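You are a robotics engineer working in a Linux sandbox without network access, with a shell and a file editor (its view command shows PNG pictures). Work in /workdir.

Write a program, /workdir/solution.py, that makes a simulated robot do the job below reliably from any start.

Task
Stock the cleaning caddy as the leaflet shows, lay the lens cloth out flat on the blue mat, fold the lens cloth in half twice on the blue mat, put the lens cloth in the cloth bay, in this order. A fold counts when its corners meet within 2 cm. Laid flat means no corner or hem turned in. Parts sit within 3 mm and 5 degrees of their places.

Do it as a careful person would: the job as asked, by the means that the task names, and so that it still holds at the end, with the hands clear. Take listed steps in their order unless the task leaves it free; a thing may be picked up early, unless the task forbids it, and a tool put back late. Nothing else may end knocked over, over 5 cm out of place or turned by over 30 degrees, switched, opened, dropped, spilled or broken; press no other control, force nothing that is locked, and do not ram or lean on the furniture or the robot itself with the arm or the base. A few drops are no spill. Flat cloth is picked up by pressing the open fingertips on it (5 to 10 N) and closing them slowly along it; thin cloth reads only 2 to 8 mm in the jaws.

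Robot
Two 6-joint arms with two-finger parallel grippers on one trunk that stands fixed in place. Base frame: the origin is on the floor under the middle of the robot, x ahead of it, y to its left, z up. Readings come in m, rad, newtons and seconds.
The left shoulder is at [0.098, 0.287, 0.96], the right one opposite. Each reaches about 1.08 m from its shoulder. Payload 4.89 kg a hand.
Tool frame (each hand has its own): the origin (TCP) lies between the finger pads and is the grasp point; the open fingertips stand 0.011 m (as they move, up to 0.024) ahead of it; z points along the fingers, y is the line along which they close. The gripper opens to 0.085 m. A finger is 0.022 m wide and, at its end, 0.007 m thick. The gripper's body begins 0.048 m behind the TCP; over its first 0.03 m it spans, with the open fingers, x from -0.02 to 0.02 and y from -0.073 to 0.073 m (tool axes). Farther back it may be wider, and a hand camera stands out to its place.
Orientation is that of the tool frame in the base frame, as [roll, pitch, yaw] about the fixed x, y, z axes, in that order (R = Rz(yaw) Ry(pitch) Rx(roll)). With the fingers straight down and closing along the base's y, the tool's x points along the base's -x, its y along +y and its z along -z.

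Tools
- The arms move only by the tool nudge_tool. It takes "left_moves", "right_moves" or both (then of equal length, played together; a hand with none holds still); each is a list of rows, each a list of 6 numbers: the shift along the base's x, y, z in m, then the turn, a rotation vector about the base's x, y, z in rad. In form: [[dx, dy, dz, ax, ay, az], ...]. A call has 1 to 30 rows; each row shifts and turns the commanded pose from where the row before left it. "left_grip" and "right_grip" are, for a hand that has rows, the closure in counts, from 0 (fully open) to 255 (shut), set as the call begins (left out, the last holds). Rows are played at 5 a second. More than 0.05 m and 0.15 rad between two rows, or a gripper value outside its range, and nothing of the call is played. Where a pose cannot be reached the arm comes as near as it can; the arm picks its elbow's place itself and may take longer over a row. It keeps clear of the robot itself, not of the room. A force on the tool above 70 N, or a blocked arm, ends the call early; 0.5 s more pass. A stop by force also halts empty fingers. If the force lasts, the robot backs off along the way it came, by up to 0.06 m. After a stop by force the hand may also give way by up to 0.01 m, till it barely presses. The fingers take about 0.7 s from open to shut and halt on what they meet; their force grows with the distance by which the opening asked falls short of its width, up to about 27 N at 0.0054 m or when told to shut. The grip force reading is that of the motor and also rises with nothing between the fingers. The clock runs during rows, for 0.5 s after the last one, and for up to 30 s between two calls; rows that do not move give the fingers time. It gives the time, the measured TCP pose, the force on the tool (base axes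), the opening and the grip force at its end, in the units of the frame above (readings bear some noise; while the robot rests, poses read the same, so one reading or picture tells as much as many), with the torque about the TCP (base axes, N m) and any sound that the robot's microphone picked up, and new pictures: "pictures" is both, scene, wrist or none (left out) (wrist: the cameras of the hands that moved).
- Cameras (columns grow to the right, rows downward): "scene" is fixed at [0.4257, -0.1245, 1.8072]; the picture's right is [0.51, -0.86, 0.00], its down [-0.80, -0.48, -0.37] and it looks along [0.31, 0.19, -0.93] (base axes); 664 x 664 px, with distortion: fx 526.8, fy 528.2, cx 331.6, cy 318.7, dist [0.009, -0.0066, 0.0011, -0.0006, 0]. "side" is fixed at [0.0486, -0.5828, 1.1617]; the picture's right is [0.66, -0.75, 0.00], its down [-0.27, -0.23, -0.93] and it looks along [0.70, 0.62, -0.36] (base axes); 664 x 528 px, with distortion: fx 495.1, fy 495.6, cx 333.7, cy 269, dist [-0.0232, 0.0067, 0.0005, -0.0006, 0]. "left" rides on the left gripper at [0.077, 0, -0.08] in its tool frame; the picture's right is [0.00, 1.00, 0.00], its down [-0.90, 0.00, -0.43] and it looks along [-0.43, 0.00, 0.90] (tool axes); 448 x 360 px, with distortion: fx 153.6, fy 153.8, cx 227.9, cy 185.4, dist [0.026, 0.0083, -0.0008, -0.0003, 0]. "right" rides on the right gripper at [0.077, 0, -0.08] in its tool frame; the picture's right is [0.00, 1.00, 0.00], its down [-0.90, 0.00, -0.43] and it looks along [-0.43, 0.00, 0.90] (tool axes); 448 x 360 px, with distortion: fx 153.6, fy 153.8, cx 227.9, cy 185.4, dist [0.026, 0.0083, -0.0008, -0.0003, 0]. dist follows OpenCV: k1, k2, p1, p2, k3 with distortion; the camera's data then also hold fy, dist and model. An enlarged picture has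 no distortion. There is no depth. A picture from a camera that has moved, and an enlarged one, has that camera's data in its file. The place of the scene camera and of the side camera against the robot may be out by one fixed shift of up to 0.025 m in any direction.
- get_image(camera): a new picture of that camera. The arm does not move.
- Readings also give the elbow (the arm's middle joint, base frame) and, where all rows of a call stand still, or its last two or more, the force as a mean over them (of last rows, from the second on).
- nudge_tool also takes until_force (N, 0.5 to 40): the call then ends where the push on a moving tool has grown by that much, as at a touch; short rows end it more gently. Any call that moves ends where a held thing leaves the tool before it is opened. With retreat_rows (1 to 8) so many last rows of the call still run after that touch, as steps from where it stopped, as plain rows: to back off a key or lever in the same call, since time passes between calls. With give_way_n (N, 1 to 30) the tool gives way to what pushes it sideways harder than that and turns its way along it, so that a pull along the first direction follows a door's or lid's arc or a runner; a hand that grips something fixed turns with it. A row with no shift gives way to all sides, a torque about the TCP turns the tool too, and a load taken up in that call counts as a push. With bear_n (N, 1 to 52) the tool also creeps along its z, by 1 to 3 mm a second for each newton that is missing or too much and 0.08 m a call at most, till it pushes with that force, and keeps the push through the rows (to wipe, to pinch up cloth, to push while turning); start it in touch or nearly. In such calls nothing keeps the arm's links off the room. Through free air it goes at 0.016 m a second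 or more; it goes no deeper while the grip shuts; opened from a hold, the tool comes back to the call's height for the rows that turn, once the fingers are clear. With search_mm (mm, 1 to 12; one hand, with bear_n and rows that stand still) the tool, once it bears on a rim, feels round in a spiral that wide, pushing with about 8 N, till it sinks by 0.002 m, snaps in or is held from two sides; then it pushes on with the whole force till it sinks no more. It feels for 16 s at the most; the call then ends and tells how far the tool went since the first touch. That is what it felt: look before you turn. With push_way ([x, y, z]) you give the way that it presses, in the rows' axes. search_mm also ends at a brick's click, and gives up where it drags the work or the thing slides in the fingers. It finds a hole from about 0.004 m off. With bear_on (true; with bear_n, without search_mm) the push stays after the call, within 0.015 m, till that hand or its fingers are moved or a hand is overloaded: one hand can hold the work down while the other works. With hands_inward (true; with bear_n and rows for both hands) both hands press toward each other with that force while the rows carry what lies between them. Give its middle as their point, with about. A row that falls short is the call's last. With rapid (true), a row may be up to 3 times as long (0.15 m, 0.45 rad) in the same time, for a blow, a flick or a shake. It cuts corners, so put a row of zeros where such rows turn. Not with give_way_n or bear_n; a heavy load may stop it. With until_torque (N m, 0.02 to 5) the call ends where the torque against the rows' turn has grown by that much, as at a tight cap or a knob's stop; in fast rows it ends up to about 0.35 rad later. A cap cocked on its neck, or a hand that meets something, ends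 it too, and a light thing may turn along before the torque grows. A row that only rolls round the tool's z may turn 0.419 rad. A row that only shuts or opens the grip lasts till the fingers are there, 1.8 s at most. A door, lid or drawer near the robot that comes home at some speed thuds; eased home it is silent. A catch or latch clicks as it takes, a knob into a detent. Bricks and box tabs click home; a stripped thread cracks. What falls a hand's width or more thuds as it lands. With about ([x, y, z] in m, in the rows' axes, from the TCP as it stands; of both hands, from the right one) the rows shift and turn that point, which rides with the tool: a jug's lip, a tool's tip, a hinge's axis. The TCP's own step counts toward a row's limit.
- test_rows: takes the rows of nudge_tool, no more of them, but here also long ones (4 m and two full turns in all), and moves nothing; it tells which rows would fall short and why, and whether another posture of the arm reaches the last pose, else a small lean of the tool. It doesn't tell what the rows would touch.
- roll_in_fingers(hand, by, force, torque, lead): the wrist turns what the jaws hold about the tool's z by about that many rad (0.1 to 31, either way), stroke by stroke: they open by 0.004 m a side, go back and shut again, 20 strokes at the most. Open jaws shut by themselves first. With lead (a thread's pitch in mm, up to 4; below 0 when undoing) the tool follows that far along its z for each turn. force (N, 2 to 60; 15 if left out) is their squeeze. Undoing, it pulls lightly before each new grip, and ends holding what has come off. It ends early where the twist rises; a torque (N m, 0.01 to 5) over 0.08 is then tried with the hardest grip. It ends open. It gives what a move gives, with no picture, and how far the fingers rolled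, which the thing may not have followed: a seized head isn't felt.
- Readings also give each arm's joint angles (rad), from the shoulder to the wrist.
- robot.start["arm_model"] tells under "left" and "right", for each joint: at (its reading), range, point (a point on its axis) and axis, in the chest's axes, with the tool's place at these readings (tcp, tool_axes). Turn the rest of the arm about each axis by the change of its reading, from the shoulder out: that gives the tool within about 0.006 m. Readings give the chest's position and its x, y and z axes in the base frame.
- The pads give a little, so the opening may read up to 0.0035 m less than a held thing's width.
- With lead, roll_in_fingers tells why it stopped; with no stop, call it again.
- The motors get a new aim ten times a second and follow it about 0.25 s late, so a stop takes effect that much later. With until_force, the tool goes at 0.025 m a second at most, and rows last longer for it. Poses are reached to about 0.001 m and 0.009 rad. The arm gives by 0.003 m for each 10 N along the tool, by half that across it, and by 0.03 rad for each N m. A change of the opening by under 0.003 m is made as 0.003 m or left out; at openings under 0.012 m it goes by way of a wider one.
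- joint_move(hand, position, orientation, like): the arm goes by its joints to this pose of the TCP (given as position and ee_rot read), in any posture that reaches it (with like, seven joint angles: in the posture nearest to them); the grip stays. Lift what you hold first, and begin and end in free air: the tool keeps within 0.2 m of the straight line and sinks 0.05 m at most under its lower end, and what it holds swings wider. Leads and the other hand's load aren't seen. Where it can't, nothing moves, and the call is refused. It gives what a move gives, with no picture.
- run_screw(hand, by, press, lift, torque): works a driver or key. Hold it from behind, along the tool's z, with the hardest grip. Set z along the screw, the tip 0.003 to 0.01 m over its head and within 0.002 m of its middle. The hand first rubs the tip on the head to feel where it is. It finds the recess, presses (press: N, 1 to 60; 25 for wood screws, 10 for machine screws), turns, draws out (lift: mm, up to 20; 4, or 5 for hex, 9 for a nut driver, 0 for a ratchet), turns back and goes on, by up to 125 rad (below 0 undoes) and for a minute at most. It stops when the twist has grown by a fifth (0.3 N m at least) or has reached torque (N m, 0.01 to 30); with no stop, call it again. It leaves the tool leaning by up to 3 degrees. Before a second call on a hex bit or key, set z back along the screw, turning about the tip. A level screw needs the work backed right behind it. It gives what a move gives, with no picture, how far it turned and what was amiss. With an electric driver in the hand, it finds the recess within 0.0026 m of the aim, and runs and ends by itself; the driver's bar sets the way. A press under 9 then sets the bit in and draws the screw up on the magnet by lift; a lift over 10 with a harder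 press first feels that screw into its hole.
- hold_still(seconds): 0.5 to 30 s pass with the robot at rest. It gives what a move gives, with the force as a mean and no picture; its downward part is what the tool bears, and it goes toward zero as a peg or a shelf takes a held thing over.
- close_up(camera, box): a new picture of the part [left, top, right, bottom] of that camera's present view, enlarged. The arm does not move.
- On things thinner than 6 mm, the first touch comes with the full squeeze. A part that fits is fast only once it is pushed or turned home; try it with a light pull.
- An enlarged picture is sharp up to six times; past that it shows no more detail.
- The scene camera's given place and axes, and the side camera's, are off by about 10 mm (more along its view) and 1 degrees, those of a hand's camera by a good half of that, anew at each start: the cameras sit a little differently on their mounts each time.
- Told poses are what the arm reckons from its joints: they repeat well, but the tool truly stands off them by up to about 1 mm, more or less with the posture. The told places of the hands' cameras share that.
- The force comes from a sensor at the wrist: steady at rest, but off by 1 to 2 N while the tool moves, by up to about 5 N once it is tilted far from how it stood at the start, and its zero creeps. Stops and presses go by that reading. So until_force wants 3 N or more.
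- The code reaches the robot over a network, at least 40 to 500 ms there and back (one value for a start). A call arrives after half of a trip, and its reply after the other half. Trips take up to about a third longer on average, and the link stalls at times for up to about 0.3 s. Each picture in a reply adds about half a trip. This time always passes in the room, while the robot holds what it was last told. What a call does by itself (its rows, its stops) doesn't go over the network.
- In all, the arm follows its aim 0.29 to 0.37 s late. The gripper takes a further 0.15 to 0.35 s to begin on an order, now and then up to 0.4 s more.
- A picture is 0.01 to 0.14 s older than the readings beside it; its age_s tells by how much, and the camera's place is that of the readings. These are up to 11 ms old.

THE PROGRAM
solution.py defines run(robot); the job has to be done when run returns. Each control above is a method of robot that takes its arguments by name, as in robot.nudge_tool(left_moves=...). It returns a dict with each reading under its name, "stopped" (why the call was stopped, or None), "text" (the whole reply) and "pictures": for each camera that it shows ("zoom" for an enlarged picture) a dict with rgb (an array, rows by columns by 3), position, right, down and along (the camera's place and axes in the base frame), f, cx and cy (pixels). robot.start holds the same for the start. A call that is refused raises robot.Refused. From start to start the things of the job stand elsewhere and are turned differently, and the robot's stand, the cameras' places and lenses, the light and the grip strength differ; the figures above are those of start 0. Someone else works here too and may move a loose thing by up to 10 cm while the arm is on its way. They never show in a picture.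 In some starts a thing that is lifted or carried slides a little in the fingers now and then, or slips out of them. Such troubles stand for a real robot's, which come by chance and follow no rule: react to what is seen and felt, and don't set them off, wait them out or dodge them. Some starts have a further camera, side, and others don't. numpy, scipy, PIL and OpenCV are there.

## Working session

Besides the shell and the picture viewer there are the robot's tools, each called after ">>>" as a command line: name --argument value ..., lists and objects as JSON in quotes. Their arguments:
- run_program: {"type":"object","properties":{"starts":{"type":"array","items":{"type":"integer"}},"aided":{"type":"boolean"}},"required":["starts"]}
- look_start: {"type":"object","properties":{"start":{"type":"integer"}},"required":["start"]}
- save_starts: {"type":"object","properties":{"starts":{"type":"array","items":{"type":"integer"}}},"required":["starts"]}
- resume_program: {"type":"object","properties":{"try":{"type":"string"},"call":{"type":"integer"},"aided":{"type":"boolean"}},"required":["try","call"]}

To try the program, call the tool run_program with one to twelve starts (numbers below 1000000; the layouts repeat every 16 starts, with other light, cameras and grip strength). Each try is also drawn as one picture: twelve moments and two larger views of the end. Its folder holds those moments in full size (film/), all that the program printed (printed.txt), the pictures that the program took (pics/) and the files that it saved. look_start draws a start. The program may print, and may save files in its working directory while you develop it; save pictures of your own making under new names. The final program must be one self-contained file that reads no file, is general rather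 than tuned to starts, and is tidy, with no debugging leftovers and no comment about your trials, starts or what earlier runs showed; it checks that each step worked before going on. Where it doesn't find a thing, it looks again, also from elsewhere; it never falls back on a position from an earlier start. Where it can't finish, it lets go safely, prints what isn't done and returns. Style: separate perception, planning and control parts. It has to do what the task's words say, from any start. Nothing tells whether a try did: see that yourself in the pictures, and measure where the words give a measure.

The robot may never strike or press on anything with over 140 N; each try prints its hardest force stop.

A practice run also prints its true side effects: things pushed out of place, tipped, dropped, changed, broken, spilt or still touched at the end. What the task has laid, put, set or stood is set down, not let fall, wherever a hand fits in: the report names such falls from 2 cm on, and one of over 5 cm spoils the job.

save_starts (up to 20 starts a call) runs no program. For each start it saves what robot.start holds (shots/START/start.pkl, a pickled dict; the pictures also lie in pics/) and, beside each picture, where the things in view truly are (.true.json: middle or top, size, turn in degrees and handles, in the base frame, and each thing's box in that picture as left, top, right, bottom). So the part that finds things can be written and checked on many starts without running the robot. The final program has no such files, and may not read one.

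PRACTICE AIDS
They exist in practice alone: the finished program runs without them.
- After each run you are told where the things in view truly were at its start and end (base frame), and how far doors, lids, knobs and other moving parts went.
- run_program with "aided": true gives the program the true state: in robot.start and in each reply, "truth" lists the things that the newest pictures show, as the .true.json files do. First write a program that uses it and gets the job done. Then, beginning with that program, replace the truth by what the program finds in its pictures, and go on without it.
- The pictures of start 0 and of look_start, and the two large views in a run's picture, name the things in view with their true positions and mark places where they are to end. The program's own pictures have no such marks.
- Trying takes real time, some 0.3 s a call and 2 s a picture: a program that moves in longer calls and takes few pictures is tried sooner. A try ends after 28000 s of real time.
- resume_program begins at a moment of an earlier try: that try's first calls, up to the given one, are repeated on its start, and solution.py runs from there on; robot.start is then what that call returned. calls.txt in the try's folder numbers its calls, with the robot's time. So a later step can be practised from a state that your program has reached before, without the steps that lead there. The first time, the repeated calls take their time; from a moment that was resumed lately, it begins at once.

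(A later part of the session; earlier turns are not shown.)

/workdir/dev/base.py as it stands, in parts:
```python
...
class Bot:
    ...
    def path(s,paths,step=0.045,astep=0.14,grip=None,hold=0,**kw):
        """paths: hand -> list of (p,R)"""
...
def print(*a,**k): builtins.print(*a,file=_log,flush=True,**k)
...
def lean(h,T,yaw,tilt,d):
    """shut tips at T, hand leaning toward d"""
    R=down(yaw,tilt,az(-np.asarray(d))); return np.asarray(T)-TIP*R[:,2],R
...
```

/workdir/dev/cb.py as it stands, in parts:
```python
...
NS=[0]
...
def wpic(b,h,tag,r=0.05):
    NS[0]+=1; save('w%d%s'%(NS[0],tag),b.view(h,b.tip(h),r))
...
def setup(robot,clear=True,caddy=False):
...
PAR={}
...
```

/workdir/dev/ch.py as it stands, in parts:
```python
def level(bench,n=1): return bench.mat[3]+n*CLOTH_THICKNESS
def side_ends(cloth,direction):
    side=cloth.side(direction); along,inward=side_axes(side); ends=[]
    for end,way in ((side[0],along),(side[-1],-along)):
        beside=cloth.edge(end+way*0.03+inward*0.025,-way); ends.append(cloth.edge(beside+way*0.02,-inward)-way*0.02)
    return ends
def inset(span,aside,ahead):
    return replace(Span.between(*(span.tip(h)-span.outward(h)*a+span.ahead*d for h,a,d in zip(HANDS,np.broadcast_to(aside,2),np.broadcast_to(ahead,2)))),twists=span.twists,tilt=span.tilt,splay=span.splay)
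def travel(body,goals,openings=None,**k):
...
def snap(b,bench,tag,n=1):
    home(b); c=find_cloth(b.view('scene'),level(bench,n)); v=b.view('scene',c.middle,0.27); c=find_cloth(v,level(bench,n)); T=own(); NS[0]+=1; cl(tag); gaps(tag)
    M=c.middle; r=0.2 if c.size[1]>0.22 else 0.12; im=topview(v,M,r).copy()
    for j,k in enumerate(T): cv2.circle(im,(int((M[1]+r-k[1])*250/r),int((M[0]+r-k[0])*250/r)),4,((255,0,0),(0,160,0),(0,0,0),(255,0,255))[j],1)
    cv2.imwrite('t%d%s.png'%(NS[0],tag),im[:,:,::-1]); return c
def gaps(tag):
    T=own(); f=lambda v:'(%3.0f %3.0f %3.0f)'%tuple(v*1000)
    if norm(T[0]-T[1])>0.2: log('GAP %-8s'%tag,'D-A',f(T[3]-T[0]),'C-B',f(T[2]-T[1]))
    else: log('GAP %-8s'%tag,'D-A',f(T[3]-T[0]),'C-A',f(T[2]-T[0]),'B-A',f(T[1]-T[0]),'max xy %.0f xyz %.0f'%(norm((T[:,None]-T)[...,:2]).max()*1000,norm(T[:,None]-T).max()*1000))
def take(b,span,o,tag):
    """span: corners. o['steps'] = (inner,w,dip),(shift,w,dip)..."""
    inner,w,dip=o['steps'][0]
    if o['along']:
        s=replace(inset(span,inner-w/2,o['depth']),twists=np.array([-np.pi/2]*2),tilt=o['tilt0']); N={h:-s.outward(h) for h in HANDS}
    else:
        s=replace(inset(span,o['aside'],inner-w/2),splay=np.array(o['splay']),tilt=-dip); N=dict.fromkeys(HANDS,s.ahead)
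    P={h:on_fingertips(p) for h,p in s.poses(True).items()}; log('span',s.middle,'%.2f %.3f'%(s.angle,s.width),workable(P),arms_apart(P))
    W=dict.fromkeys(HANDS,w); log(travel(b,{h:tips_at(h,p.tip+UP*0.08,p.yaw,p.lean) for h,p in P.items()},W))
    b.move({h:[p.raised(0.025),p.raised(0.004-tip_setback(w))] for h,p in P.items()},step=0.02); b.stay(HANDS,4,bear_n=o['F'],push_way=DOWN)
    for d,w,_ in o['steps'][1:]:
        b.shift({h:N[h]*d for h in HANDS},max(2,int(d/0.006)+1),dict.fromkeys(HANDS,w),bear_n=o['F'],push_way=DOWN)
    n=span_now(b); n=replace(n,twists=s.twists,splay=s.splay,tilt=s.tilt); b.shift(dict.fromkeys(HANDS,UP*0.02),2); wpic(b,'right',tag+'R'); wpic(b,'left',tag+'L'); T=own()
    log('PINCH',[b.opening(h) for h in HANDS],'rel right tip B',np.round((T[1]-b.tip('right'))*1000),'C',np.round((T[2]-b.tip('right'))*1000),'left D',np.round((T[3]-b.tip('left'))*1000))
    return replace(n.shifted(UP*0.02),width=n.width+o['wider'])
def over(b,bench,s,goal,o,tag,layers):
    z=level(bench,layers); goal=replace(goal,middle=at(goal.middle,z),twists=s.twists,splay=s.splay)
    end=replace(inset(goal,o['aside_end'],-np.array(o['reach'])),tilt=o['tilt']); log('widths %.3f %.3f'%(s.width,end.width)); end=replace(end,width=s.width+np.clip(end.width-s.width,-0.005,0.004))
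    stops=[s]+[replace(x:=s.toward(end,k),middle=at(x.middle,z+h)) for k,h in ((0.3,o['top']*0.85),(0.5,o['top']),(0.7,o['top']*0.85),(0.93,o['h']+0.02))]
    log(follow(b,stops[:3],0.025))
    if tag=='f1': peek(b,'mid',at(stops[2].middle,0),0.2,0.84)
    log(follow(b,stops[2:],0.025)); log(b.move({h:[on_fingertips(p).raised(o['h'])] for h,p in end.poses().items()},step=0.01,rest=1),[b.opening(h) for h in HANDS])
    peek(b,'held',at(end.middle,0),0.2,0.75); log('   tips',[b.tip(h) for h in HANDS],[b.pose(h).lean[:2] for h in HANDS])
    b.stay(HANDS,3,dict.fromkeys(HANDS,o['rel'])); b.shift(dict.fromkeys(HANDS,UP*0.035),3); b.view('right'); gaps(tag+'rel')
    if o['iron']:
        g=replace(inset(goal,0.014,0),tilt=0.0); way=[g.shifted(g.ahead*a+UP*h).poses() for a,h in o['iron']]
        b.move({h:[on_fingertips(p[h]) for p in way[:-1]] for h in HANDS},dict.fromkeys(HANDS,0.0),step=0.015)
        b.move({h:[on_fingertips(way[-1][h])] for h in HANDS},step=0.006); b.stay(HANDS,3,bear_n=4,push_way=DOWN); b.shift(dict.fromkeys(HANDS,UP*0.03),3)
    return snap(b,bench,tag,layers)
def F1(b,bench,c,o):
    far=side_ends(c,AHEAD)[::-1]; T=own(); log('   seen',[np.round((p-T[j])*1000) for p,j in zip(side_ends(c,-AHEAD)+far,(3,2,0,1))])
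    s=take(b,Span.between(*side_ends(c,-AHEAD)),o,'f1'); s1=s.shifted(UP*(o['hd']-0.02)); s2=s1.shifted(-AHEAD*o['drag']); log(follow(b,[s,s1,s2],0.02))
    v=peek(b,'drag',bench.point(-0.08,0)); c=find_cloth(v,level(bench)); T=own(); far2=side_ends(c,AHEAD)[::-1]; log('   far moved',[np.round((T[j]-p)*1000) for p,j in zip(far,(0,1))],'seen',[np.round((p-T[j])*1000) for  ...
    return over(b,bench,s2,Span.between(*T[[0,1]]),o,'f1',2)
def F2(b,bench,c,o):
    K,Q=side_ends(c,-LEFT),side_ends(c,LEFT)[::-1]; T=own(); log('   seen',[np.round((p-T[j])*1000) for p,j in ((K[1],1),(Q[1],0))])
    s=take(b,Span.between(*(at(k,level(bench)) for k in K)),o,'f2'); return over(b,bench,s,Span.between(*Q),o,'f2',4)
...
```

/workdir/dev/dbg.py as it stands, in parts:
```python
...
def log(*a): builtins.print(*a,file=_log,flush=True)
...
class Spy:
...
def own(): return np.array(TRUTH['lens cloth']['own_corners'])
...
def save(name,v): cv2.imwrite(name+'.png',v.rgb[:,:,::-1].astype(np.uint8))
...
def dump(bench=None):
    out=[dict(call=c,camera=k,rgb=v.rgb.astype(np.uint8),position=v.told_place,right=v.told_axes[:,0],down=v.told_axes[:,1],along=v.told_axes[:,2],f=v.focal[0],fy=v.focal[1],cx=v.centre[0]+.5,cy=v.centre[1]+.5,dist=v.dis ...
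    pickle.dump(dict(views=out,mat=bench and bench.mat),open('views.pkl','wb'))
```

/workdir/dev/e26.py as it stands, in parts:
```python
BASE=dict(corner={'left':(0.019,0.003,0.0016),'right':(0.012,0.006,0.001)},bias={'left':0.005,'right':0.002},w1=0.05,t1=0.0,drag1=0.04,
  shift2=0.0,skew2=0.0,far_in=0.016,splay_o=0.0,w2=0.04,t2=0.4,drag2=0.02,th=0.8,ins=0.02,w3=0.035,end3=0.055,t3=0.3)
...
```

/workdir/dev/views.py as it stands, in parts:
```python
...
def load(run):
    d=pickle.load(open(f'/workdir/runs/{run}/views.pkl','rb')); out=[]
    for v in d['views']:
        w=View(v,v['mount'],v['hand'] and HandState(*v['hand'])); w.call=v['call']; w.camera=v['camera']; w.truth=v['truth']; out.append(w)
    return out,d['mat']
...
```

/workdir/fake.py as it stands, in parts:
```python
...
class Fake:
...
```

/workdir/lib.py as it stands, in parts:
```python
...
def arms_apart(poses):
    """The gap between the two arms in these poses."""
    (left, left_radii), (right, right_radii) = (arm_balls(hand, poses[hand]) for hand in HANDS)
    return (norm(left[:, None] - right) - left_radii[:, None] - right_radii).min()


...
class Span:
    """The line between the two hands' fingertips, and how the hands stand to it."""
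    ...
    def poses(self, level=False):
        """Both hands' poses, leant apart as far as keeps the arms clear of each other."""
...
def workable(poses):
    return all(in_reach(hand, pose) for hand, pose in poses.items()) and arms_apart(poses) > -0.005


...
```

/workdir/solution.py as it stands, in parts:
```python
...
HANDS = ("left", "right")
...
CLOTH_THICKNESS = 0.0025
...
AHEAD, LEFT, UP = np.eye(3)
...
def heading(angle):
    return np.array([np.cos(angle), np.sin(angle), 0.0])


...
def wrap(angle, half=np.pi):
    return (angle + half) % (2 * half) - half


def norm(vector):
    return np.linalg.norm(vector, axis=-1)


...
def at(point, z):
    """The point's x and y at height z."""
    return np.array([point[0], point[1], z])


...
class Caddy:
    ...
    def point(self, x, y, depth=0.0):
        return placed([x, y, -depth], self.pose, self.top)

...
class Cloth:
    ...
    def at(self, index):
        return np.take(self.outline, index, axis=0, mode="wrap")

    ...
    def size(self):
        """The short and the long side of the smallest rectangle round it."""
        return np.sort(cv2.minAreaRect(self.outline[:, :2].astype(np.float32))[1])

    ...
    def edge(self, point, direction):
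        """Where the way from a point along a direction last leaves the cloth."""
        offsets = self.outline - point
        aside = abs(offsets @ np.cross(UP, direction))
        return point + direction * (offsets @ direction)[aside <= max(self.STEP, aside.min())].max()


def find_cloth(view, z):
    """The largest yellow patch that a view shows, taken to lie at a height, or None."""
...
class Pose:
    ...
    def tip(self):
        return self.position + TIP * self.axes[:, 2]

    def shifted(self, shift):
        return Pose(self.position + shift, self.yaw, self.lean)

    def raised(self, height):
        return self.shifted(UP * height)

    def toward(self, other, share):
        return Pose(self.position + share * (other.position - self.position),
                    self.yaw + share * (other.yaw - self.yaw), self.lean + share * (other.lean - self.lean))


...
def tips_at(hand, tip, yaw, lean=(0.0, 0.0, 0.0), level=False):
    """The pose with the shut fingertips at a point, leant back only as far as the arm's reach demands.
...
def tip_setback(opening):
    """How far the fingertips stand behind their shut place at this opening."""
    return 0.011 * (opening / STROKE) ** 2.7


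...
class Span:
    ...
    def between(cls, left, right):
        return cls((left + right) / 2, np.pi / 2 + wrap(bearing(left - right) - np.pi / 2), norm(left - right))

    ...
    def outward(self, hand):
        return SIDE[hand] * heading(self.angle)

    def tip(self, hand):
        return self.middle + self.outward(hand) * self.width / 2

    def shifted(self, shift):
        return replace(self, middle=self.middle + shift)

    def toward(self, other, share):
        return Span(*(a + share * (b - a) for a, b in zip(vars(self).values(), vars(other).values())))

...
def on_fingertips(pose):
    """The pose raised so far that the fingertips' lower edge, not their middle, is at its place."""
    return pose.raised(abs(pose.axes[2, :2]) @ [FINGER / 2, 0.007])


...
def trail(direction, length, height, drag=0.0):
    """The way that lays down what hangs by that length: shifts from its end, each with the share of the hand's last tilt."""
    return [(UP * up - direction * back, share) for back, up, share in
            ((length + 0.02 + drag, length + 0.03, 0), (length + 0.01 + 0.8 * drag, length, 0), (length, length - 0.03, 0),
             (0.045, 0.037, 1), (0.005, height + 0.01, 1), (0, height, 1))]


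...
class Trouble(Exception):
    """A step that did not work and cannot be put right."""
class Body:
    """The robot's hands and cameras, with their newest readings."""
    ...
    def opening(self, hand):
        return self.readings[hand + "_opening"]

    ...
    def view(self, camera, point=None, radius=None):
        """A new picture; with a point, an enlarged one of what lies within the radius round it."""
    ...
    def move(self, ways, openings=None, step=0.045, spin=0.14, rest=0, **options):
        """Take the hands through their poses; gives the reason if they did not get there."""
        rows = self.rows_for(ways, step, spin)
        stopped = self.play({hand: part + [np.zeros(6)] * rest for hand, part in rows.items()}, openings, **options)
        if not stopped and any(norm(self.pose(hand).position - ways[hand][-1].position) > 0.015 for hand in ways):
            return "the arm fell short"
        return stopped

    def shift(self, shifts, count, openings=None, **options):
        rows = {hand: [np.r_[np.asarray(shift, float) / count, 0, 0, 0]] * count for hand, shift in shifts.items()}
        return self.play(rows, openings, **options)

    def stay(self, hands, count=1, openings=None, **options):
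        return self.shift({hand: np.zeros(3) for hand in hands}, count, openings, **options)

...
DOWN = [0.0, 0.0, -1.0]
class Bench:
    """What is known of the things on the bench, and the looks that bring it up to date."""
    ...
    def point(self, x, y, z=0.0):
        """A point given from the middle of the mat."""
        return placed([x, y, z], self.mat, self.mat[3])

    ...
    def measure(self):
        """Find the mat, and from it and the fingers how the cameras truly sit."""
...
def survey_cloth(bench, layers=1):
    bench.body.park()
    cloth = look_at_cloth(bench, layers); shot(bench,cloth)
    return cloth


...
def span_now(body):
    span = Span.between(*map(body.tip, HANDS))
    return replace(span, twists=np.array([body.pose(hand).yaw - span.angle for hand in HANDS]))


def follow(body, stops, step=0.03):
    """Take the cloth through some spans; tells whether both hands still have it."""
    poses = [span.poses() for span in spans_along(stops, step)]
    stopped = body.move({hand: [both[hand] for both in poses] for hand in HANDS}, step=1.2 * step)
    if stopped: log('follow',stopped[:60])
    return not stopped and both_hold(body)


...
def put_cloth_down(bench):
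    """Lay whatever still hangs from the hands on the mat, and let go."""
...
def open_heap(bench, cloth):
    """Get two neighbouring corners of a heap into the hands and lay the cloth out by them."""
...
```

View /workdir/v/a.png

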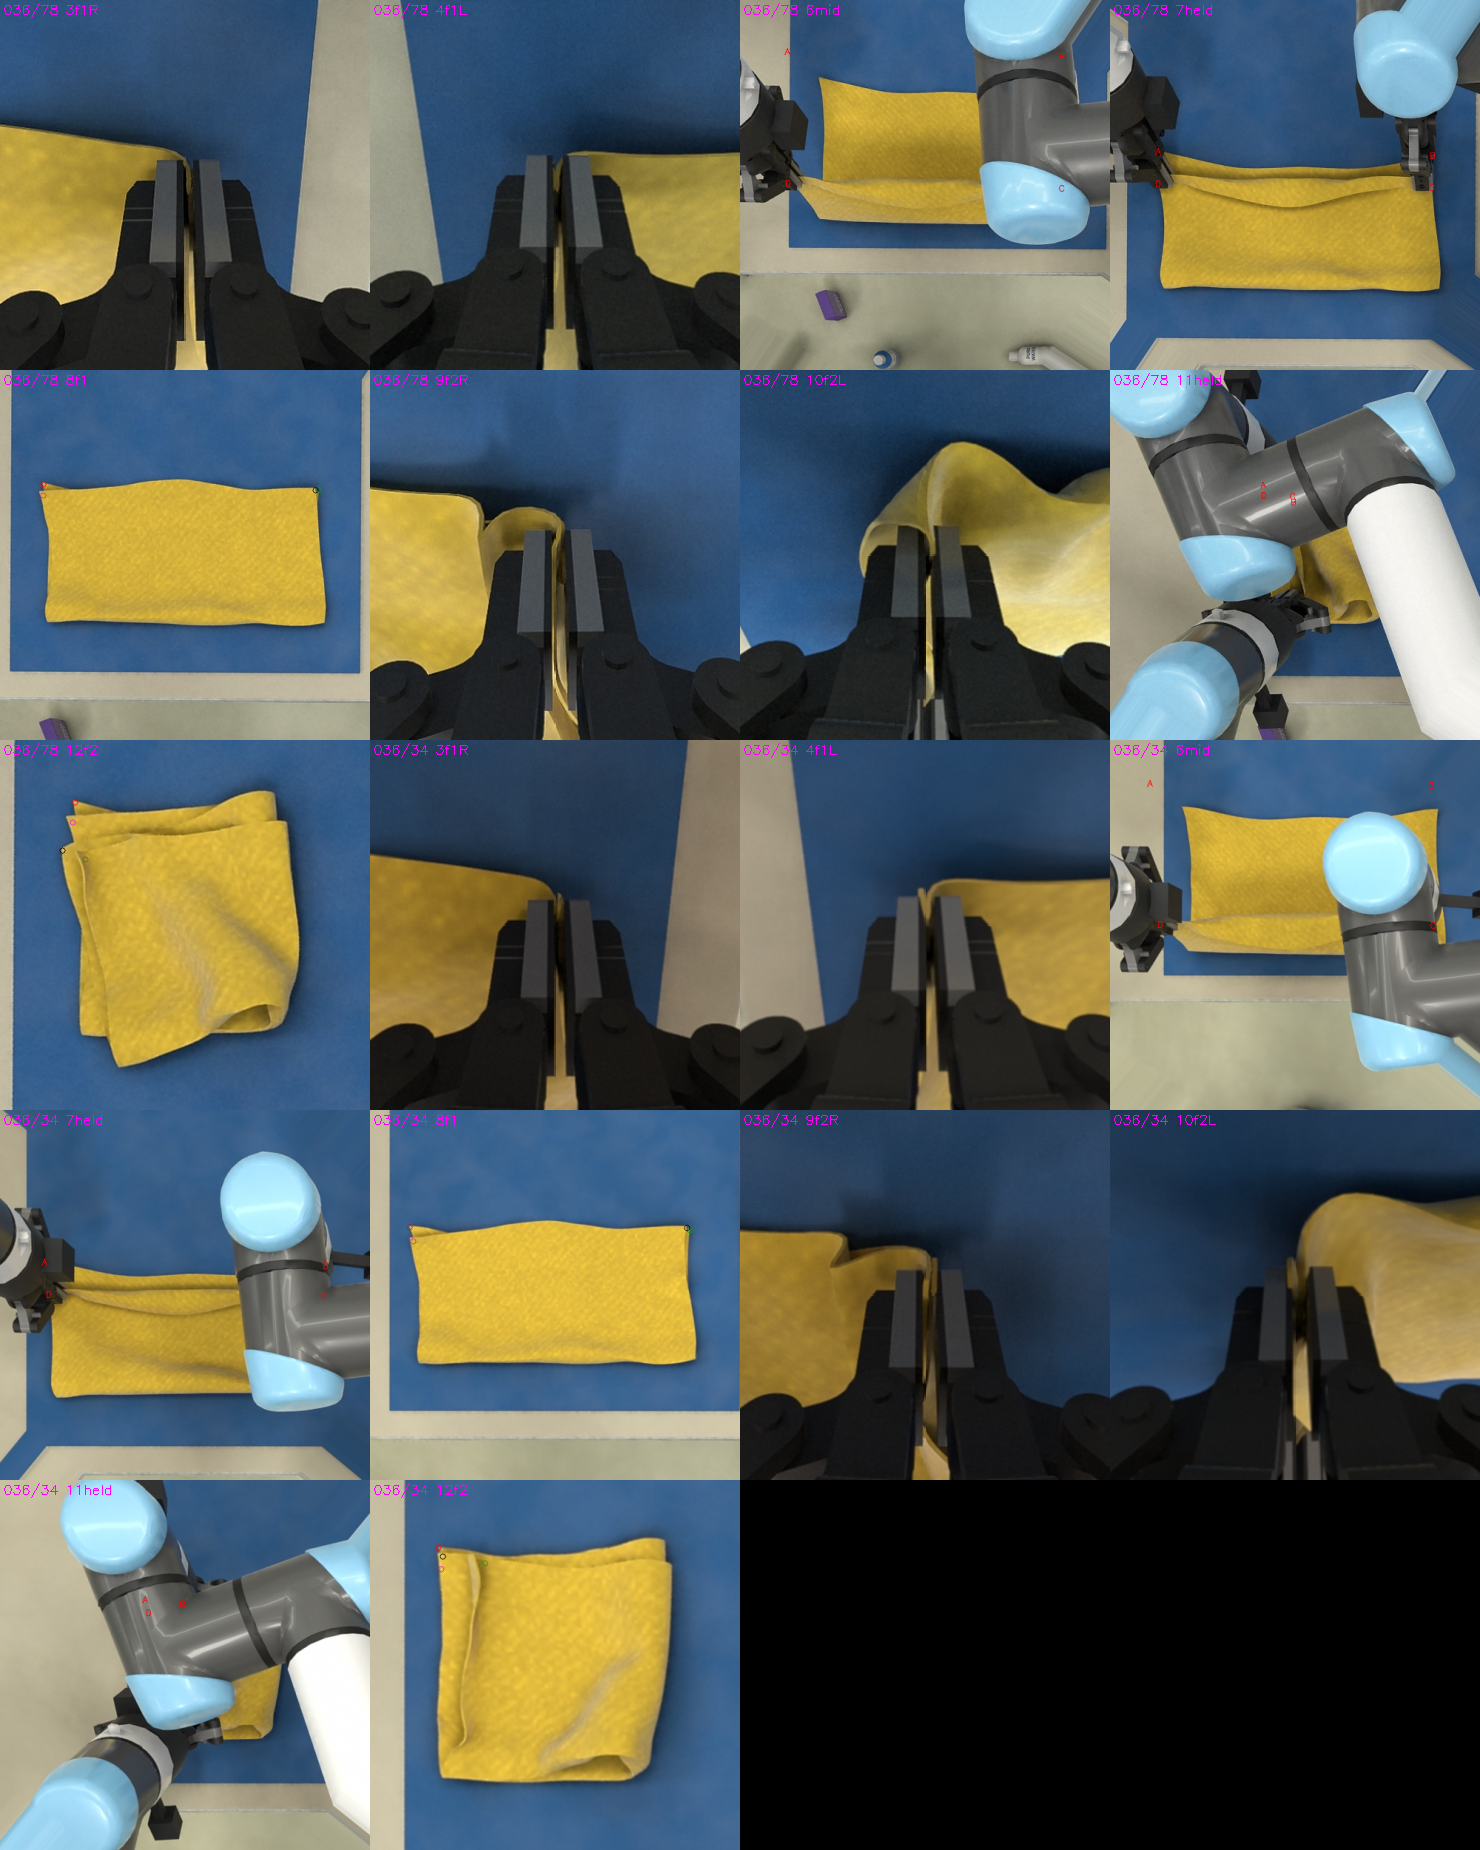

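```bash
cd /workdir && cat build.sh fake.py dev/e26.py | head -90; sed -n 24,36p src/m_arm.py; cat > /tmp/t1.py <<'E'
import sys; sys.path.insert(0,'/workdir')
from lib import *
np.set_printoptions(precision=2,suppress=True)
for mx,my in ((0.818,-0.125),(0.868,-0.125),(0.818,0.025)):
  for name,mid,ang,w in (('near sym',(mx-0.16,my,0.745),np.pi/2,0.11),('near sym y0',(mx-0.16,0,0.745),np.pi/2,0.11),('right end',(mx-0.1,my-0.14,0.745),np.pi,0.11),('left end',(mx-0.1,my+0.14,0.745),0,0.11),('far sym',(mx+0.02,my,0.85),np.pi/2,0.11),('hang',(mx-0.17,my,1.05),np.pi/2,0.11),('F1 y',(mx-0.02,my+0.1,0.745),0,0.275),('F1 y-',(mx-0.02,my-0.1,0.745),np.pi,0.275),('F1 y+',(mx-0.02,my+0.1,0.745),np.pi,0.275)):
    s=Span(np.array(mid),ang,w); P=s.poses(True); print(mx,my,name,workable(P),'%.3f'%arms_apart(P),[p.lean[:2] for p in P.values()],['%.2f'%p.yaw for p in P.values()])
E
python3 /tmp/t1.py
```

```text
#!/bin/bash
# build.sh [extra dev files]: concatenates src and the extras
cd /workdir; cat src/*.py > lib.py; cat lib.py "$@" > solution.py
"""kinematic dry run: from fake import *"""
import pickle,numpy as np,os
from scipy.spatial.transform import Rotation as R
class Fake:
    class Refused(Exception): pass
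    def __init__(s,run):
        s.V=pickle.load(open(f'/workdir/runs/{run}/views.pkl','rb'))['views']; s.p={'left':np.array([.42,.5,1.05]),'right':np.array([.42,-.5,1.05])}
        s.R={h:np.diag([-1.,1,-1]) for h in s.p}; s.o={h:.085 for h in s.p}; s.t=0; s.cur=None; s.start=s.reply(); s.trace=[]
    def reply(s,**k):
        d=dict(clock=s.t,stopped=None,text='',**k)
        for h in s.p: d.update({h+'_position':s.p[h].tolist(),h+'_ee_rot':R.from_matrix(s.R[h]).as_euler('xyz').tolist(),h+'_opening':s.o[h],h+'_force':[0,0,0]})
        if s.cur: d['truth']=list(s.cur['truth'].values())
        return d
    def nudge_tool(s,**k):
        n=0
        for h in s.p:
            rows=k.get(h+'_moves') or []; n=max(n,len(rows)); assert len(rows)<=30; f=3 if k.get('rapid') else 1
            for r in rows:
                r=np.array(r); assert np.linalg.norm(r[:3])<=.05*f and np.linalg.norm(r[3:])<=.15*f+(0.27 if abs(r[3:5]).max()<1e-3 else 0),r
                s.p[h]=s.p[h]+r[:3]; s.R[h]=R.from_rotvec(r[3:]).as_matrix()@s.R[h]
            if h+'_grip' in k: assert rows; s.o[h]=max(.0035,.085*(1-k[h+'_grip']/255))
        assert n; s.t+=n*.2+.8; s.trace.append((dict(s.p),dict(s.R))); return s.reply()
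    def pic(s,camera):
        return s.cur if s.cur and s.cur['camera']==camera else next(v for v in s.V if v['camera']==camera)
    def get_image(s,camera): return s.reply(pictures={camera:s.pic(camera)})
    def close_up(s,camera,box): return s.reply(pictures={'zoom':s.pic(camera)})
BASE=dict(corner={'left':(0.019,0.003,0.0016),'right':(0.012,0.006,0.001)},bias={'left':0.005,'right':0.002},w1=0.05,t1=0.0,drag1=0.04,
  shift2=0.0,skew2=0.0,far_in=0.016,splay_o=0.0,w2=0.04,t2=0.4,drag2=0.02,th=0.8,ins=0.02,w3=0.035,end3=0.055,t3=0.3)
VAR={14:dict(),30:dict(t1=0.6,far_in=0.011),46:dict(w1=0.04,splay_o=0.3,far_in=0.013,t2=0.7),62:dict(w1=0.035,t1=0.6,w2=0.032,drag2=0.05),
     1:dict(drag1=0.0,w2=0.032,splay_o=0.3,far_in=0.013),17:dict(t1=0.6,drag1=0.07,far_in=0.011,t2=0.7,t3=0),2:dict(w1=0.04,drag2=0.05,t2=0,th=0.6),18:dict(w1=0.035,t1=0.3,w2=0.035,far_in=0.011,splay_o=0.3,th=0.95,w3=0.03),
     12:dict(again=1,w1=0.04),28:dict(again=1,t1=0.6),11:dict(skip=1),5:dict(skip=1,w1=0.04)}
def run(robot):
    b,bench,n=setup(robot); PAR.update(BASE); PAR.update(VAR[n]); log(VAR[n])
    try:
        bench.measure(); bench.look_for_caddy()
        move_caddy(b, bench, np.array([*bench.point(-0.04, -0.4)[:2], bench.mat[2] - np.pi / 2]), 0.025)
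        def limit(v):
            if CLOCK[0]>420: raise Trouble('time')
        Spy.limit=staticmethod(limit)
        fold_twice(bench); put_away(bench)
    except Trouble as e: log('TROUBLE',e)
    finally: dump(bench)

    def raised(self, height):
        return self.shifted(UP * height)

    def toward(self, other, share):
        return Pose(self.position + share * (other.position - self.position),
                    self.yaw + share * (other.yaw - self.yaw), self.lean + share * (other.lean - self.lean))


def leaning(direction, angle):
    """The lean that tips the hand's body toward a direction."""
    return np.cross(UP, unit(direction)) * angle

0.818 -0.125 near sym True 0.019 [array([-0.04,  0.  ]), array([ 0.04, -0.  ])] ['-1.57', '1.57']
0.818 -0.125 near sym y0 True 0.018 [array([-0.04,  0.  ]), array([ 0.04, -0.  ])] ['-1.57', '1.57']
0.818 -0.125 right end True 0.027 [array([-0.  , -0.24]), array([0.  , 0.24])] ['0.00', '3.01']
0.818 -0.125 left end True 0.024 [array([0.  , 0.24]), array([ 0.  , -0.24])] ['-3.14', '0.00']
0.818 -0.125 far sym True 0.044 [array([-0.2, -0. ]), array([0., 0.])] ['-1.57', '1.57']
0.818 -0.125 hang True 0.018 [array([-0.04,  0.  ]), array([ 0.04, -0.  ])] ['-1.57', '1.57']
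0.818 -0.125 F1 y True 0.006 [array([ 0.  , -0.36]), array([ 0.  , -0.08])] ['-3.14', '0.00']
0.818 -0.125 F1 y- True 0.044 [array([0., 0.]), array([0., 0.])] ['0.00', '3.05']
0.818 -0.125 F1 y+ True 0.012 [array([-0.  , -0.04]), array([-0.  , -0.24])] ['0.00', '3.14']
0.868 -0.125 near sym True 0.019 [array([-0.04,  0.  ]), array([ 0.04, -0.  ])] ['-1.57', '1.57']
0.868 -0.125 near sym y0 True 0.019 [array([-0.04,  0.  ]), array([ 0.04, -0.  ])] ['-1.57', '1.57']
0.868 -0.125 right end True 0.015 [array([-0.  , -0.24]), array([0. , 0.2])] ['0.00', '3.00']
0.868 -0.125 left end True 0.012 [array([0.  , 0.16]), array([ 0.  , -0.28])] ['-3.14', '0.00']
0.868 -0.125 far sym True 0.086 [array([-0.56, -0.  ]), array([0., 0.])] ['-1.57', '1.57']
0.868 -0.125 hang True 0.019 [array([-0.04,  0.  ]), array([ 0.04, -0.  ])] ['-1.57', '1.57']
0.868 -0.125 F1 y True 0.010 [array([ 0.  , -0.66]), array([ 0.  , -0.52])] ['-3.14', '0.00']
0.868 -0.125 F1 y- True 0.036 [array([ 0.  , -0.06]), array([ 0.  , -0.16])] ['0.00', '3.05']
0.868 -0.125 F1 y+ True 0.006 [array([-0. , -0.2]), array([ 0.  , -0.48])] ['0.00', '3.14']
0.818 0.025 near sym True 0.018 [array([-0.04,  0.  ]), array([ 0.04, -0.  ])] ['-1.57', '1.57']
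0.818 0.025 near sym y0 True 0.018 [array([-0.04,  0.  ]), array([ 0.04, -0.  ])] ['-1.57', '1.57']
0.818 0.025 right end True 0.024 [array([-0.  , -0.24]), array([0.  , 0.24])] ['0.00', '3.14']
0.818 0.025 left end True 0.024 [array([0.  , 0.24]), array([ 0.  , -0.24])] ['-3.13', '0.00']
0.818 0.025 far sym True 0.021 [array([-0.04,  0.  ]), array([ 0.04, -0.  ])] ['-1.57', '1.57']
0.818 0.025 hang True 0.018 [array([-0.04,  0.  ]), array([ 0.04, -0.  ])] ['-1.57', '1.57']
0.818 0.025 F1 y True 0.037 [array([-0.  , -0.08]), array([0., 0.])] ['-3.14', '0.00']
0.818 0.025 F1 y- True 0.018 [array([0., 0.]), array([ 0.  , -0.16])] ['0.00', '3.14']
0.818 0.025 F1 y+ False -0.010 [array([-0. , -0.6]), array([ 0.  , -0.82])] ['0.00', '3.14']
```

```bash
cd /workdir && python3 - <<'E'
s=open('dev/ch.py').read()
head=s[:s.index('def gaps(')]
open('dev/ci.py','w').write(head+'''def gaps(tag):
    T=own(); f=lambda v:'(%3.0f %3.0f %3.0f)'%tuple(v*1000); D=norm(T[:,None]-T)
    if D.max()>0.2: log('GAP %-8s'%tag,'D-A',f(T[3]-T[0]),'C-B',f(T[2]-T[1]))
    else: o=np.argsort(T[:,2]); log('GAP %-8s'%tag,'rel A: D',f(T[3]-T[0]),'C',f(T[2]-T[0]),'B',f(T[1]-T[0]),'zA %.0f'%(T[0,2]*1000-742),'max xy %.0f xyz %.0f'%(norm((T[:,None]-T)[...,:2]).max()*1000,D.max()*1000))
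def take(b,span,o,tag,sg=1):
    inner,w,dip=o['steps'][0]
    s=replace(inset(span,o['aside'],sg*(inner-w/2)),tilt=-sg*dip)
    P={h:on_fingertips(p) for h,p in s.poses(True).items()}; log('span',s.middle,'%.2f %.3f'%(s.angle,s.width),workable(P),arms_apart(P))
    W=dict.fromkeys(HANDS,w); log(travel(b,{h:tips_at(h,p.tip+UP*0.08,p.yaw,p.lean) for h,p in P.items()},W))
    b.move({h:[p.raised(0.03),p.raised(o.get('z0',0.004)-tip_setback(w))] for h,p in P.items()},step=0.02); b.stay(HANDS,4,bear_n=o['F'],push_way=DOWN)
    for d,w,_ in o['steps'][1:]:
        b.shift({h:sg*s.ahead*d for h in HANDS},max(2,int(abs(d)/0.006)+1),dict.fromkeys(HANDS,w),bear_n=o['F'],push_way=DOWN)
    n=span_now(b); n=replace(n,twists=s.twists,splay=s.splay,tilt=s.tilt); b.shift(dict.fromkeys(HANDS,UP*0.02),2); wpic(b,'right',tag+'R'); wpic(b,'left',tag+'L'); T=own()
    log('PINCH',tag,[b.opening(h) for h in HANDS],*['ABCD'[j]+h[0]+str(np.round((T[j]-b.tip(h))*1000)) for h in HANDS for j in range(4) if norm(T[j]-b.tip(h))<0.07])
    return replace(n.shifted(UP*0.02),width=n.width+o['wider'])
def corner_at(cloth,guess,way,outward):
    near=cloth.outline[norm(cloth.outline-guess)<0.08]; tip=near[(near@(way+outward)).argmax()]
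    beside=cloth.edge(tip-way*0.025-outward*0.03,outward); return tip,cloth.edge(beside-outward*0.02,way)+outward*0.02
def lifted(b,bench,s,start,angle,length):
    z=bench.mat[3]+length+0.035; top=replace(s,middle=at(s.middle,z),tilt=0.0); goal=replace(top,middle=at(start,z),angle=angle)
    log(follow(b,[s,top,goal],0.03)); b.stay(HANDS,3); return goal
def release(b,end,o,tag):
    log(b.move({h:[on_fingertips(p).raised(o['h'])] for h,p in end.poses().items()},step=0.01,rest=1),[b.opening(h) for h in HANDS])
    if o.get('press'):
        b.stay(HANDS,3,bear_n=o['press'],push_way=DOWN); b.shift({h:-end.ahead*o['rel']/2*o.get('sg',1) for h in HANDS},4,dict.fromkeys(HANDS,o['rel']),bear_n=o['press'],push_way=DOWN)
    else: b.stay(HANDS,3,dict.fromkeys(HANDS,o['rel']))
    b.shift(dict.fromkeys(HANDS,UP*0.04),3)
def sfold(b,bench,s,o,tag,layers,start,angle,free):
    length=o['length']; z=level(bench,layers); top=lifted(b,bench,s,start-heading(angle-np.pi/2)*(0.02+o['drag']),angle,length); a=top.ahead
    b.view('right'); T=own(); log('   hanging',tag,np.round((T[free]-at(top.middle,z))*1000))
    pt=lambda d,up:replace(top,middle=at(start+a*d,z+up))
    log(follow(b,[top,pt(-0.01-0.8*o['drag'],length),pt(0,length-0.03),pt(o['laid'],0.9*(length-o['laid'])),pt(0.15,o['top'])],0.025)); b.stay(HANDS,1)
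    seen={}
    for h in HANDS:
        g=at(start,z)+top.outward(h)*(top.width/2+0.012); v=b.view(h,g,0.09); T=own(); NS[0]+=1; save('w%d%sfree%s'%(NS[0],tag,h[0]),v); j=norm(T-g).argmin()
        try: seen[h]=corner_at(find_cloth(v,z-CLOTH_THICKNESS),g,-a,top.outward(h)); log('   seen',h,'landed',np.round((T[j]-g)*1000),'err',[np.round((p-T[j])*1000) for p in seen[h]] if norm(T[j]-g)<0.08 else np.round((seen[h][1]-g)*1000))
        except Exception as e: log('   see failed',repr(e))
    if tag=='f1': K=sorted(T[free],key=lambda p:-p@top.outward('left'))
    else:
        k=T[free].mean(0); hs=min(HANDS,key=lambda h:norm(top.tip(h)-k)); ho=[h for h in HANDS if h!=hs][0]; log('   free pair',np.round((T[free[0]]-T[free[1]])*1000))
        K={hs:k,ho:seen[ho][1] if ho in seen else k+top.outward(ho)*0.14}; K=[K[h] for h in HANDS]
    goal=Span.between(*(at(k,z) for k in K)); goal=replace(goal,angle=angle+wrap(goal.angle-angle),twists=top.twists)
    end=replace(inset(goal,o['aside_end'],o['reach']),tilt=o['tilt']); log('widths %.3f %.3f'%(top.width,end.width)); width=top.width+np.clip(end.width-top.width,-0.005,0.004)
    if tag=='f2': end=end.shifted(end.outward(hs)*(end.width-width)/2)
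    end=replace(end,width=width); apex=pt(0.15,o['top'])
    log(follow(b,[apex]+[replace(x:=apex.toward(end,k),middle=at(x.middle,z+h)) for k,h in ((0.4,o['top']*0.85),(0.86,o['h']+0.02))],0.025))
    release(b,end,o,tag); return snap(b,bench,tag,layers)
def F1(b,bench,c,o):
    s=take(b,Span.between(*side_ends(c,-AHEAD)),o,'f1')
    return sfold(b,bench,s,o,'f1',2,bench.point(-0.025,-0.11) if o['ang']>2 else bench.point(-0.16,0),o['ang'],[0,1])
def F2(b,bench,c,o):
    K=side_ends(c,-AHEAD if np.ptp(c.outline[:,0])>0.22 else -LEFT); s=take(b,Span.between(*(at(k,level(bench)) for k in K)),o,'f2'); T=own()
    free=list(np.argsort(-norm(T-s.middle))[:2]); return sfold(b,bench,s,o,'f2',4,bench.point(-0.16,0),np.pi/2,free)
def F3(b,bench,c,o):
    sg=o['sg']; s=take(b,Span.between(*(at(k,level(bench)) for k in side_ends(c,-sg*AHEAD)[::sg])),o,'f3',sg); L=0.125
    end=replace(s,middle=bench.point(-0.135 if sg>0 else -0.035,0,3*CLOTH_THICKNESS),angle=np.pi/2,tilt=o['tilt']); way=-sg*AHEAD
    top=lifted(b,bench,s,end.middle-way*(L+0.02+o['drag']),np.pi/2,L); b.view('right'); gaps('hang')
    log(follow(b,[top]+[replace(end.shifted(shift),tilt=share*end.tilt) for shift,share in trail(way,L,o['h'],o['drag'])][:-1],0.025))
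    release(b,end,o,'f3'); return snap(b,bench,'f3',4)
''')
open('dev/e30.py','w').write('''O1=dict(steps=[(.034,.045,0),(0,0,0)],aside=0.012,aside_end=0.012,F=7,wider=0.003,length=0.266,drag=0.0,laid=0.18,reach=0.03,tilt=0.0,top=0.10,h=0.008,rel=0.06,ang=np.pi)
O2=dict(O1,steps=[(.02,.04,.06),(.04,.04,.06),(0,0,.06)],aside=(0.02,0.016),aside_end=(0.02,0.016),wider=0.0,length=0.26,drag=0.04,reach=0.034,top=0.10)
TA=dict(O2,sg=1,steps=[(.03,.055,.16),(.035,.055,0),(0,0,0)],drag=0.0,z0=0.008)
TB=dict(TA,steps=[(.05,.07,.14),(0,0,0)]); TC=dict(TA,steps=[(.022,.045,.22),(.04,.045,0),(0,0,0)]); TD=dict(TA,steps=[(.045,.06,.3),(.015,.06,0),(0,0,0)])
TE=dict(TA,sg=-1,steps=[(.04,.06,.16),(0,0,0)],aside=0.02); TF=dict(TE,steps=[(.03,.05,.2),(.015,.05,0),(0,0,0)],drag=0.03)
exec(open('/workdir/dev/e26.py').read().split('VAR=')[0])
B1=[(.018,.036,.09),(.036,.036,.09),(0,0,.09)]; B4=[(.034,.05,.09),(.015,.05,0),(0,0,0)]
VAR={1:({},{},[TA,TE]),17:(dict(press=3,reach=0.034,rel=0.045),dict(press=3,rel=0.045),[TB,TF]),33:(dict(h=0.015,reach=0.026),dict(h=0.015,reach=0.03,drag=0.0),[TC,TE]),49:(dict(tilt=0.3),dict(tilt=0.3,steps=B1),[TD,TF]),
     14:(dict(drag=0.03),dict(drag=0.08),[TE,TA]),30:(dict(ang=np.pi/2),{},[TF,TB]),46:(dict(ang=np.pi/2,h=0.003),dict(steps=B1,h=0.003),[TA,TF]),62:(dict(wider=0.0,laid=0.2),dict(laid=0.2,steps=B4),[TB,TE]),
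     78:(dict(wider=0.008,aside=0.008,aside_end=0.008),dict(aside=(0.02,0.012),aside_end=(0.02,0.012),steps=B1,drag=0.06),[TC,TF]),2:({},dict(steps=B1),[dict(TA,press=3),TE]),18:(dict(drag=0.03,press=3,reach=0.034,rel=0.045),dict(drag=0.08,steps=B4),[TD,TE]),34:(dict(rel=0.08),dict(rel=0.08),[TE,TC])}
def run(robot):
    b,bench,n=setup(robot); PAR.update(BASE); o1,o2,o3=VAR[n]; log(VAR[n])
    try:
        bench.measure()
        def limit(v):
            if CLOCK[0]>340: raise Trouble('time')
        Spy.limit=staticmethod(limit)
        for _ in range(2):
            open_heap(bench,survey_cloth(bench)); put_cloth_down(bench); c=snap(b,bench,'r1')
            if c.spread>0.8: break
        else: return
        c=F1(b,bench,c,dict(O1,**o1))
        if c.size[0]<0.2: c=F2(b,bench,c,dict(O2,**o2))
        for o in o3:
            if c.size[1]<0.2: c=F3(b,bench,c,o)
    except Trouble as e: log('TROUBLE',e)
    finally: dump(bench)
''')
E
./build.sh dev/dbg.py dev/cb.py dev/ci.py dev/e30.py; mkdir -p /tmp/dry_start1; cat > /tmp/dry.py <<'E'
import sys,os; sys.path.insert(0,'/workdir'); os.chdir('/tmp/dry_start1')
from fake import *
exec(open('/workdir/solution.py').read())
f=Fake('036_start78'); S=[v for v in f.V if v['camera']=='scene']
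print([(v['call'],v['rgb'].shape[0]) for v in S])
b=Body(Spy(f)); bench=Bench(b); bench.mat=pickle.load(open('/workdir/runs/036_start78/views.pkl','rb'))['mat']
def getc(v): f.cur=v; return find_cloth(b.view('scene',bench.point(0,0),0.2),0.745)
cs=[(v,getc(v)) for v in S if v['truth'].get('lens cloth') and v['call']>40]
print([(v['call'],c and c.size.round(2)) for v,c in cs])
v,c=[(v,c) for v,c in cs if c and c.spread>0.9][1]; f.cur=v; F1(b,bench,c,O1)
v,c=[(v,c) for v,c in cs if c and c.size[0]<0.18 and c.size[1]>0.26][-1]; f.cur=v; F2(b,bench,c,O2)
v,c=[(v,c) for v,c in cs if c and c.size[1]<0.2][-1]; f.cur=v; F3(b,bench,c,TA); F3(b,bench,c,dict(TE,press=3)); print(f.t)
for p,R_ in f.trace: print(np.round(p['left'],3),np.round(p['right'],3))
E
python3 /tmp/dry.py | head -90; cut -c1-200 /tmp/dry_start1/log.txt
```

```text
[(1, 664), (5, 664), (31, 664), (32, 664), (43, 664), (44, 664), (63, 664), (64, 664), (83, 664), (84, 664), (93, 664), (95, 664), (98, 664), (108, 664), (109, 664), (122, 664), (132, 664), (133, 664), (148, 664), (149, 664)]
[(43, array([0.23, 0.25])), (44, array([0.23, 0.25])), (63, array([0.23, 0.28])), (64, array([0.23, 0.28])), (83, array([0.3 , 0.32])), (84, array([0.31, 0.32])), (93, array([0.27, 0.32])), (95, array([0.16, 0.23])), (98, array([0.15, 0.31])), (108, array([0.16, 0.31])), (109, array([0.16, 0.31])), (122, array([0.1, 0.1])), (132, array([0.15, 0.17])), (133, array([0.15, 0.17])), (148, array([0.15, 0.16])), (149, array([0.15, 0.17]))]
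142.20000000000007
[0.662 0.04  0.848] [ 0.659 -0.231  0.848]
[0.662 0.04  0.77 ] [ 0.659 -0.231  0.77 ]
[0.662 0.04  0.77 ] [ 0.659 -0.231  0.77 ]
[0.662 0.04  0.77 ] [ 0.659 -0.231  0.77 ]
[0.662 0.04  0.79 ] [ 0.659 -0.231  0.79 ]
[ 0.653 -0.204  1.065] [ 0.924 -0.206  1.065]
[ 0.653 -0.204  1.065] [ 0.924 -0.206  1.065]
[ 0.655 -0.035  0.869] [ 0.925 -0.037  0.869]
[ 0.655 -0.035  0.869] [ 0.925 -0.037  0.869]
[ 0.855 -0.199  0.786] [0.922 0.069 0.792]
[ 0.903 -0.196  0.769] [0.918 0.06  0.78 ]
[ 0.903 -0.196  0.769] [0.918 0.06  0.78 ]
[ 0.903 -0.196  0.809] [0.918 0.06  0.82 ]
[ 0.903 -0.196  0.89 ] [0.918 0.06  0.901]
[ 0.903 -0.196  0.89 ] [ 0.42 -0.5   1.05]
[0.42 0.5  1.05] [ 0.42 -0.5   1.05]
[0.42 0.5  1.05] [ 0.816 -0.241  0.849]
[ 0.692 -0.252  0.849] [ 0.816 -0.241  0.849]
[ 0.693 -0.253  0.772] [ 0.816 -0.241  0.771]
[ 0.693 -0.253  0.772] [ 0.816 -0.241  0.771]
[ 0.689 -0.213  0.772] [ 0.812 -0.201  0.771]
[ 0.689 -0.213  0.772] [ 0.812 -0.201  0.771]
[ 0.689 -0.213  0.792] [ 0.812 -0.201  0.791]
[ 0.598 -0.017  1.059] [ 0.598 -0.132  1.059]
[ 0.598 -0.017  1.059] [ 0.598 -0.132  1.059]
[ 0.808 -0.017  0.874] [ 0.808 -0.132  0.874]
[ 0.808 -0.017  0.874] [ 0.808 -0.132  0.874]
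[0.852 0.048 0.802] [ 0.852 -0.063  0.802]
[0.859 0.059 0.783] [ 0.859 -0.052  0.783]
[0.859 0.059 0.783] [ 0.859 -0.052  0.783]
[0.859 0.059 0.823] [ 0.859 -0.052  0.823]
[0.859 0.059 0.903] [ 0.859 -0.052  0.903]
[0.42 0.5  1.05] [ 0.42 -0.5   1.05]
[ 0.633 -0.156  0.848] [ 0.645 -0.274  0.848]
[ 0.633 -0.156  0.773] [ 0.645 -0.274  0.773]
[ 0.633 -0.156  0.773] [ 0.645 -0.274  0.773]
[ 0.668 -0.153  0.773] [ 0.68  -0.271  0.773]
[ 0.668 -0.153  0.773] [ 0.68  -0.271  0.773]
[ 0.668 -0.153  0.793] [ 0.68  -0.271  0.793]
[ 0.828 -0.016  0.924] [ 0.828 -0.133  0.924]
[ 0.828 -0.016  0.924] [ 0.828 -0.133  0.924]
[ 0.688 -0.015  0.79 ] [ 0.688 -0.134  0.79 ]
[ 0.683 -0.015  0.78 ] [ 0.683 -0.134  0.78 ]
[ 0.683 -0.015  0.78 ] [ 0.683 -0.134  0.78 ]
[ 0.683 -0.015  0.82 ] [ 0.683 -0.134  0.82 ]
[ 0.683 -0.015  0.903] [ 0.683 -0.134  0.903]
[0.42 0.5  1.05] [ 0.42 -0.5   1.05]
[ 0.789 -0.147  0.85 ] [ 0.791 -0.262  0.848]
[ 0.79  -0.147  0.774] [ 0.791 -0.262  0.771]
[ 0.79  -0.147  0.774] [ 0.791 -0.262  0.771]
[ 0.79  -0.147  0.774] [ 0.791 -0.262  0.771]
[ 0.79  -0.147  0.794] [ 0.791 -0.262  0.791]
[ 0.638 -0.021  0.924] [ 0.638 -0.13   0.924]
[ 0.638 -0.021  0.924] [ 0.638 -0.13   0.924]
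[ 0.778 -0.021  0.79 ] [ 0.778 -0.13   0.79 ]
[ 0.783 -0.021  0.78 ] [ 0.783 -0.13   0.78 ]
[ 0.783 -0.021  0.78 ] [ 0.783 -0.13   0.78 ]
[ 0.813 -0.021  0.78 ] [ 0.813 -0.13   0.78 ]
[ 0.813 -0.021  0.82 ] [ 0.813 -0.13   0.82 ]
[ 0.813 -0.021  0.903] [ 0.813 -0.13   0.903]
[0.42 0.5  1.05] [ 0.42 -0.5   1.05]
span [ 0.6607 -0.0956  0.745 ] 1.56 0.271 True 0.1618952301862196
   travel (0.009000000000000001, [('left', 'right')])
None
PINCH f1 [0.0035, 0.0035] Dl[ -2.  37. -24.] Cr[ -6.  12. -22.]
True
   hanging f1 [[164. 277.  12.]
 [161. -12.  -2.]]
True
   see failed ValueError('attempt to get argmax of an empty sequence')
   see failed ValueError('attempt to get argmax of an empty sequence')
widths 0.274 0.265
True
None [0.0035, 0.0035]
   travel (np.float64(0.005129875161587813), [('right',), ('left',)])
[42 43] f1 cloth [[0.956, 0.072, 0.758], [0.953, -0.217, 0.744], [0.653, -0.219, 0.745], [0.66, 0.077, 0.743]] 1.0 0.758
GAP f1       D-A (-296   5 -15) C-B (-300  -2   1)
span [ 0.7547 -0.2453  0.7439] 3.24 0.114 True 0.013900644126839515
   travel (0.008, [('right',), ('left',)])
None
PINCH f2 [0.0035, 0.0035] Br[ 17. -19. -26.] Cr[ 17. -16. -16.]
True
   hanging f2 [[233. 153.  -5.]
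 [221. 153.   6.]]
True
   see failed ValueError('attempt to get argmax of an empty sequence')
   see failed ValueError('attempt to get argmax of an empty sequence')
   free pair [ 12.   0. -11.]
widths 0.114 0.104
True
None [0.0035, 0.0035]
   travel (0.009000000000000001, [('left', 'right')])
[66 84] f2 cloth [[0.831, 0.078, 0.746], [0.825, -0.219, 0.743], [0.825, -0.216, 0.753], [0.819, 0.078, 0.757]] 0.52 0.759
GAP f2       D-A (-12   0  11) C-B (  0   3  10)
span [ 0.6428 -0.215   0.7439] 1.67 0.117 True 0.025517346401366187
   travel (0.009000000000000001, [('left', 'right')])
None
PINCH f3 [0.0035, 0.0035]
True
GAP hang     rel A: D (-12  -2   9) C (-25 -10   1) B (-35 -27  16) zA 5 max xy 44 xyz 47
True
None [0.0035, 0.0035]
   travel (0.009000000000000001, [('left', 'right')])
[85 113] f3 cloth [[0.806, -0.111, 0.747], [0.771, -0.138, 0.763], [0.781, -0.121, 0.748], [0.794, -0.113, 0.756]] 0.28 0.771
GAP f3       rel A: D (-12  -2   9) C (-25 -10   1) B (-35 -27  16) zA 5 max xy 44 xyz 47
span [ 0.7872 -0.2086  0.7439] 1.58 0.107 True 0.05998279340227772
   travel (0.009000000000000001, [('left', 'right')])
None
PINCH f3 [0.0035, 0.0035] Al[ 19.  44. -26.] Bl[-16.  17. -10.] Cl[ -6.  34. -25.] Dl[  7.  42. -17.]
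True
GAP hang     rel A: D (-12  -2   9) C (-25 -10   1) B (-35 -27  16) zA 5 max xy 44 xyz 47
True
None [0.0035, 0.0035]
   travel (0.009000000000000001, [('left', 'right')])
[104 142] f3 cloth [[0.806, -0.111, 0.747], [0.771, -0.138, 0.763], [0.781, -0.121, 0.748], [0.794, -0.113, 0.756]] 0.28 0.771
GAP f3       rel A: D (-12  -2   9) C (-25 -10   1) B (-35 -27  16) zA 5 max xy 44 xyz 47
```

```bash
cd /workdir && sed -i "s/bench.point(-0.025,-0.11) if/bench.point(0.0,-0.12) if/; s/'f2',4,bench.point(-0.16,0)/'f2',4,bench.point(-0.14,0)/; s/-0.135 if sg>0 else -0.035/-0.11 if sg>0 else -0.025/" dev/ci.py && ./build.sh dev/dbg.py dev/cb.py dev/ci.py dev/e30.py && python3 /tmp/dry.py | sed -n 3p
```

```text
142.80000000000007
```

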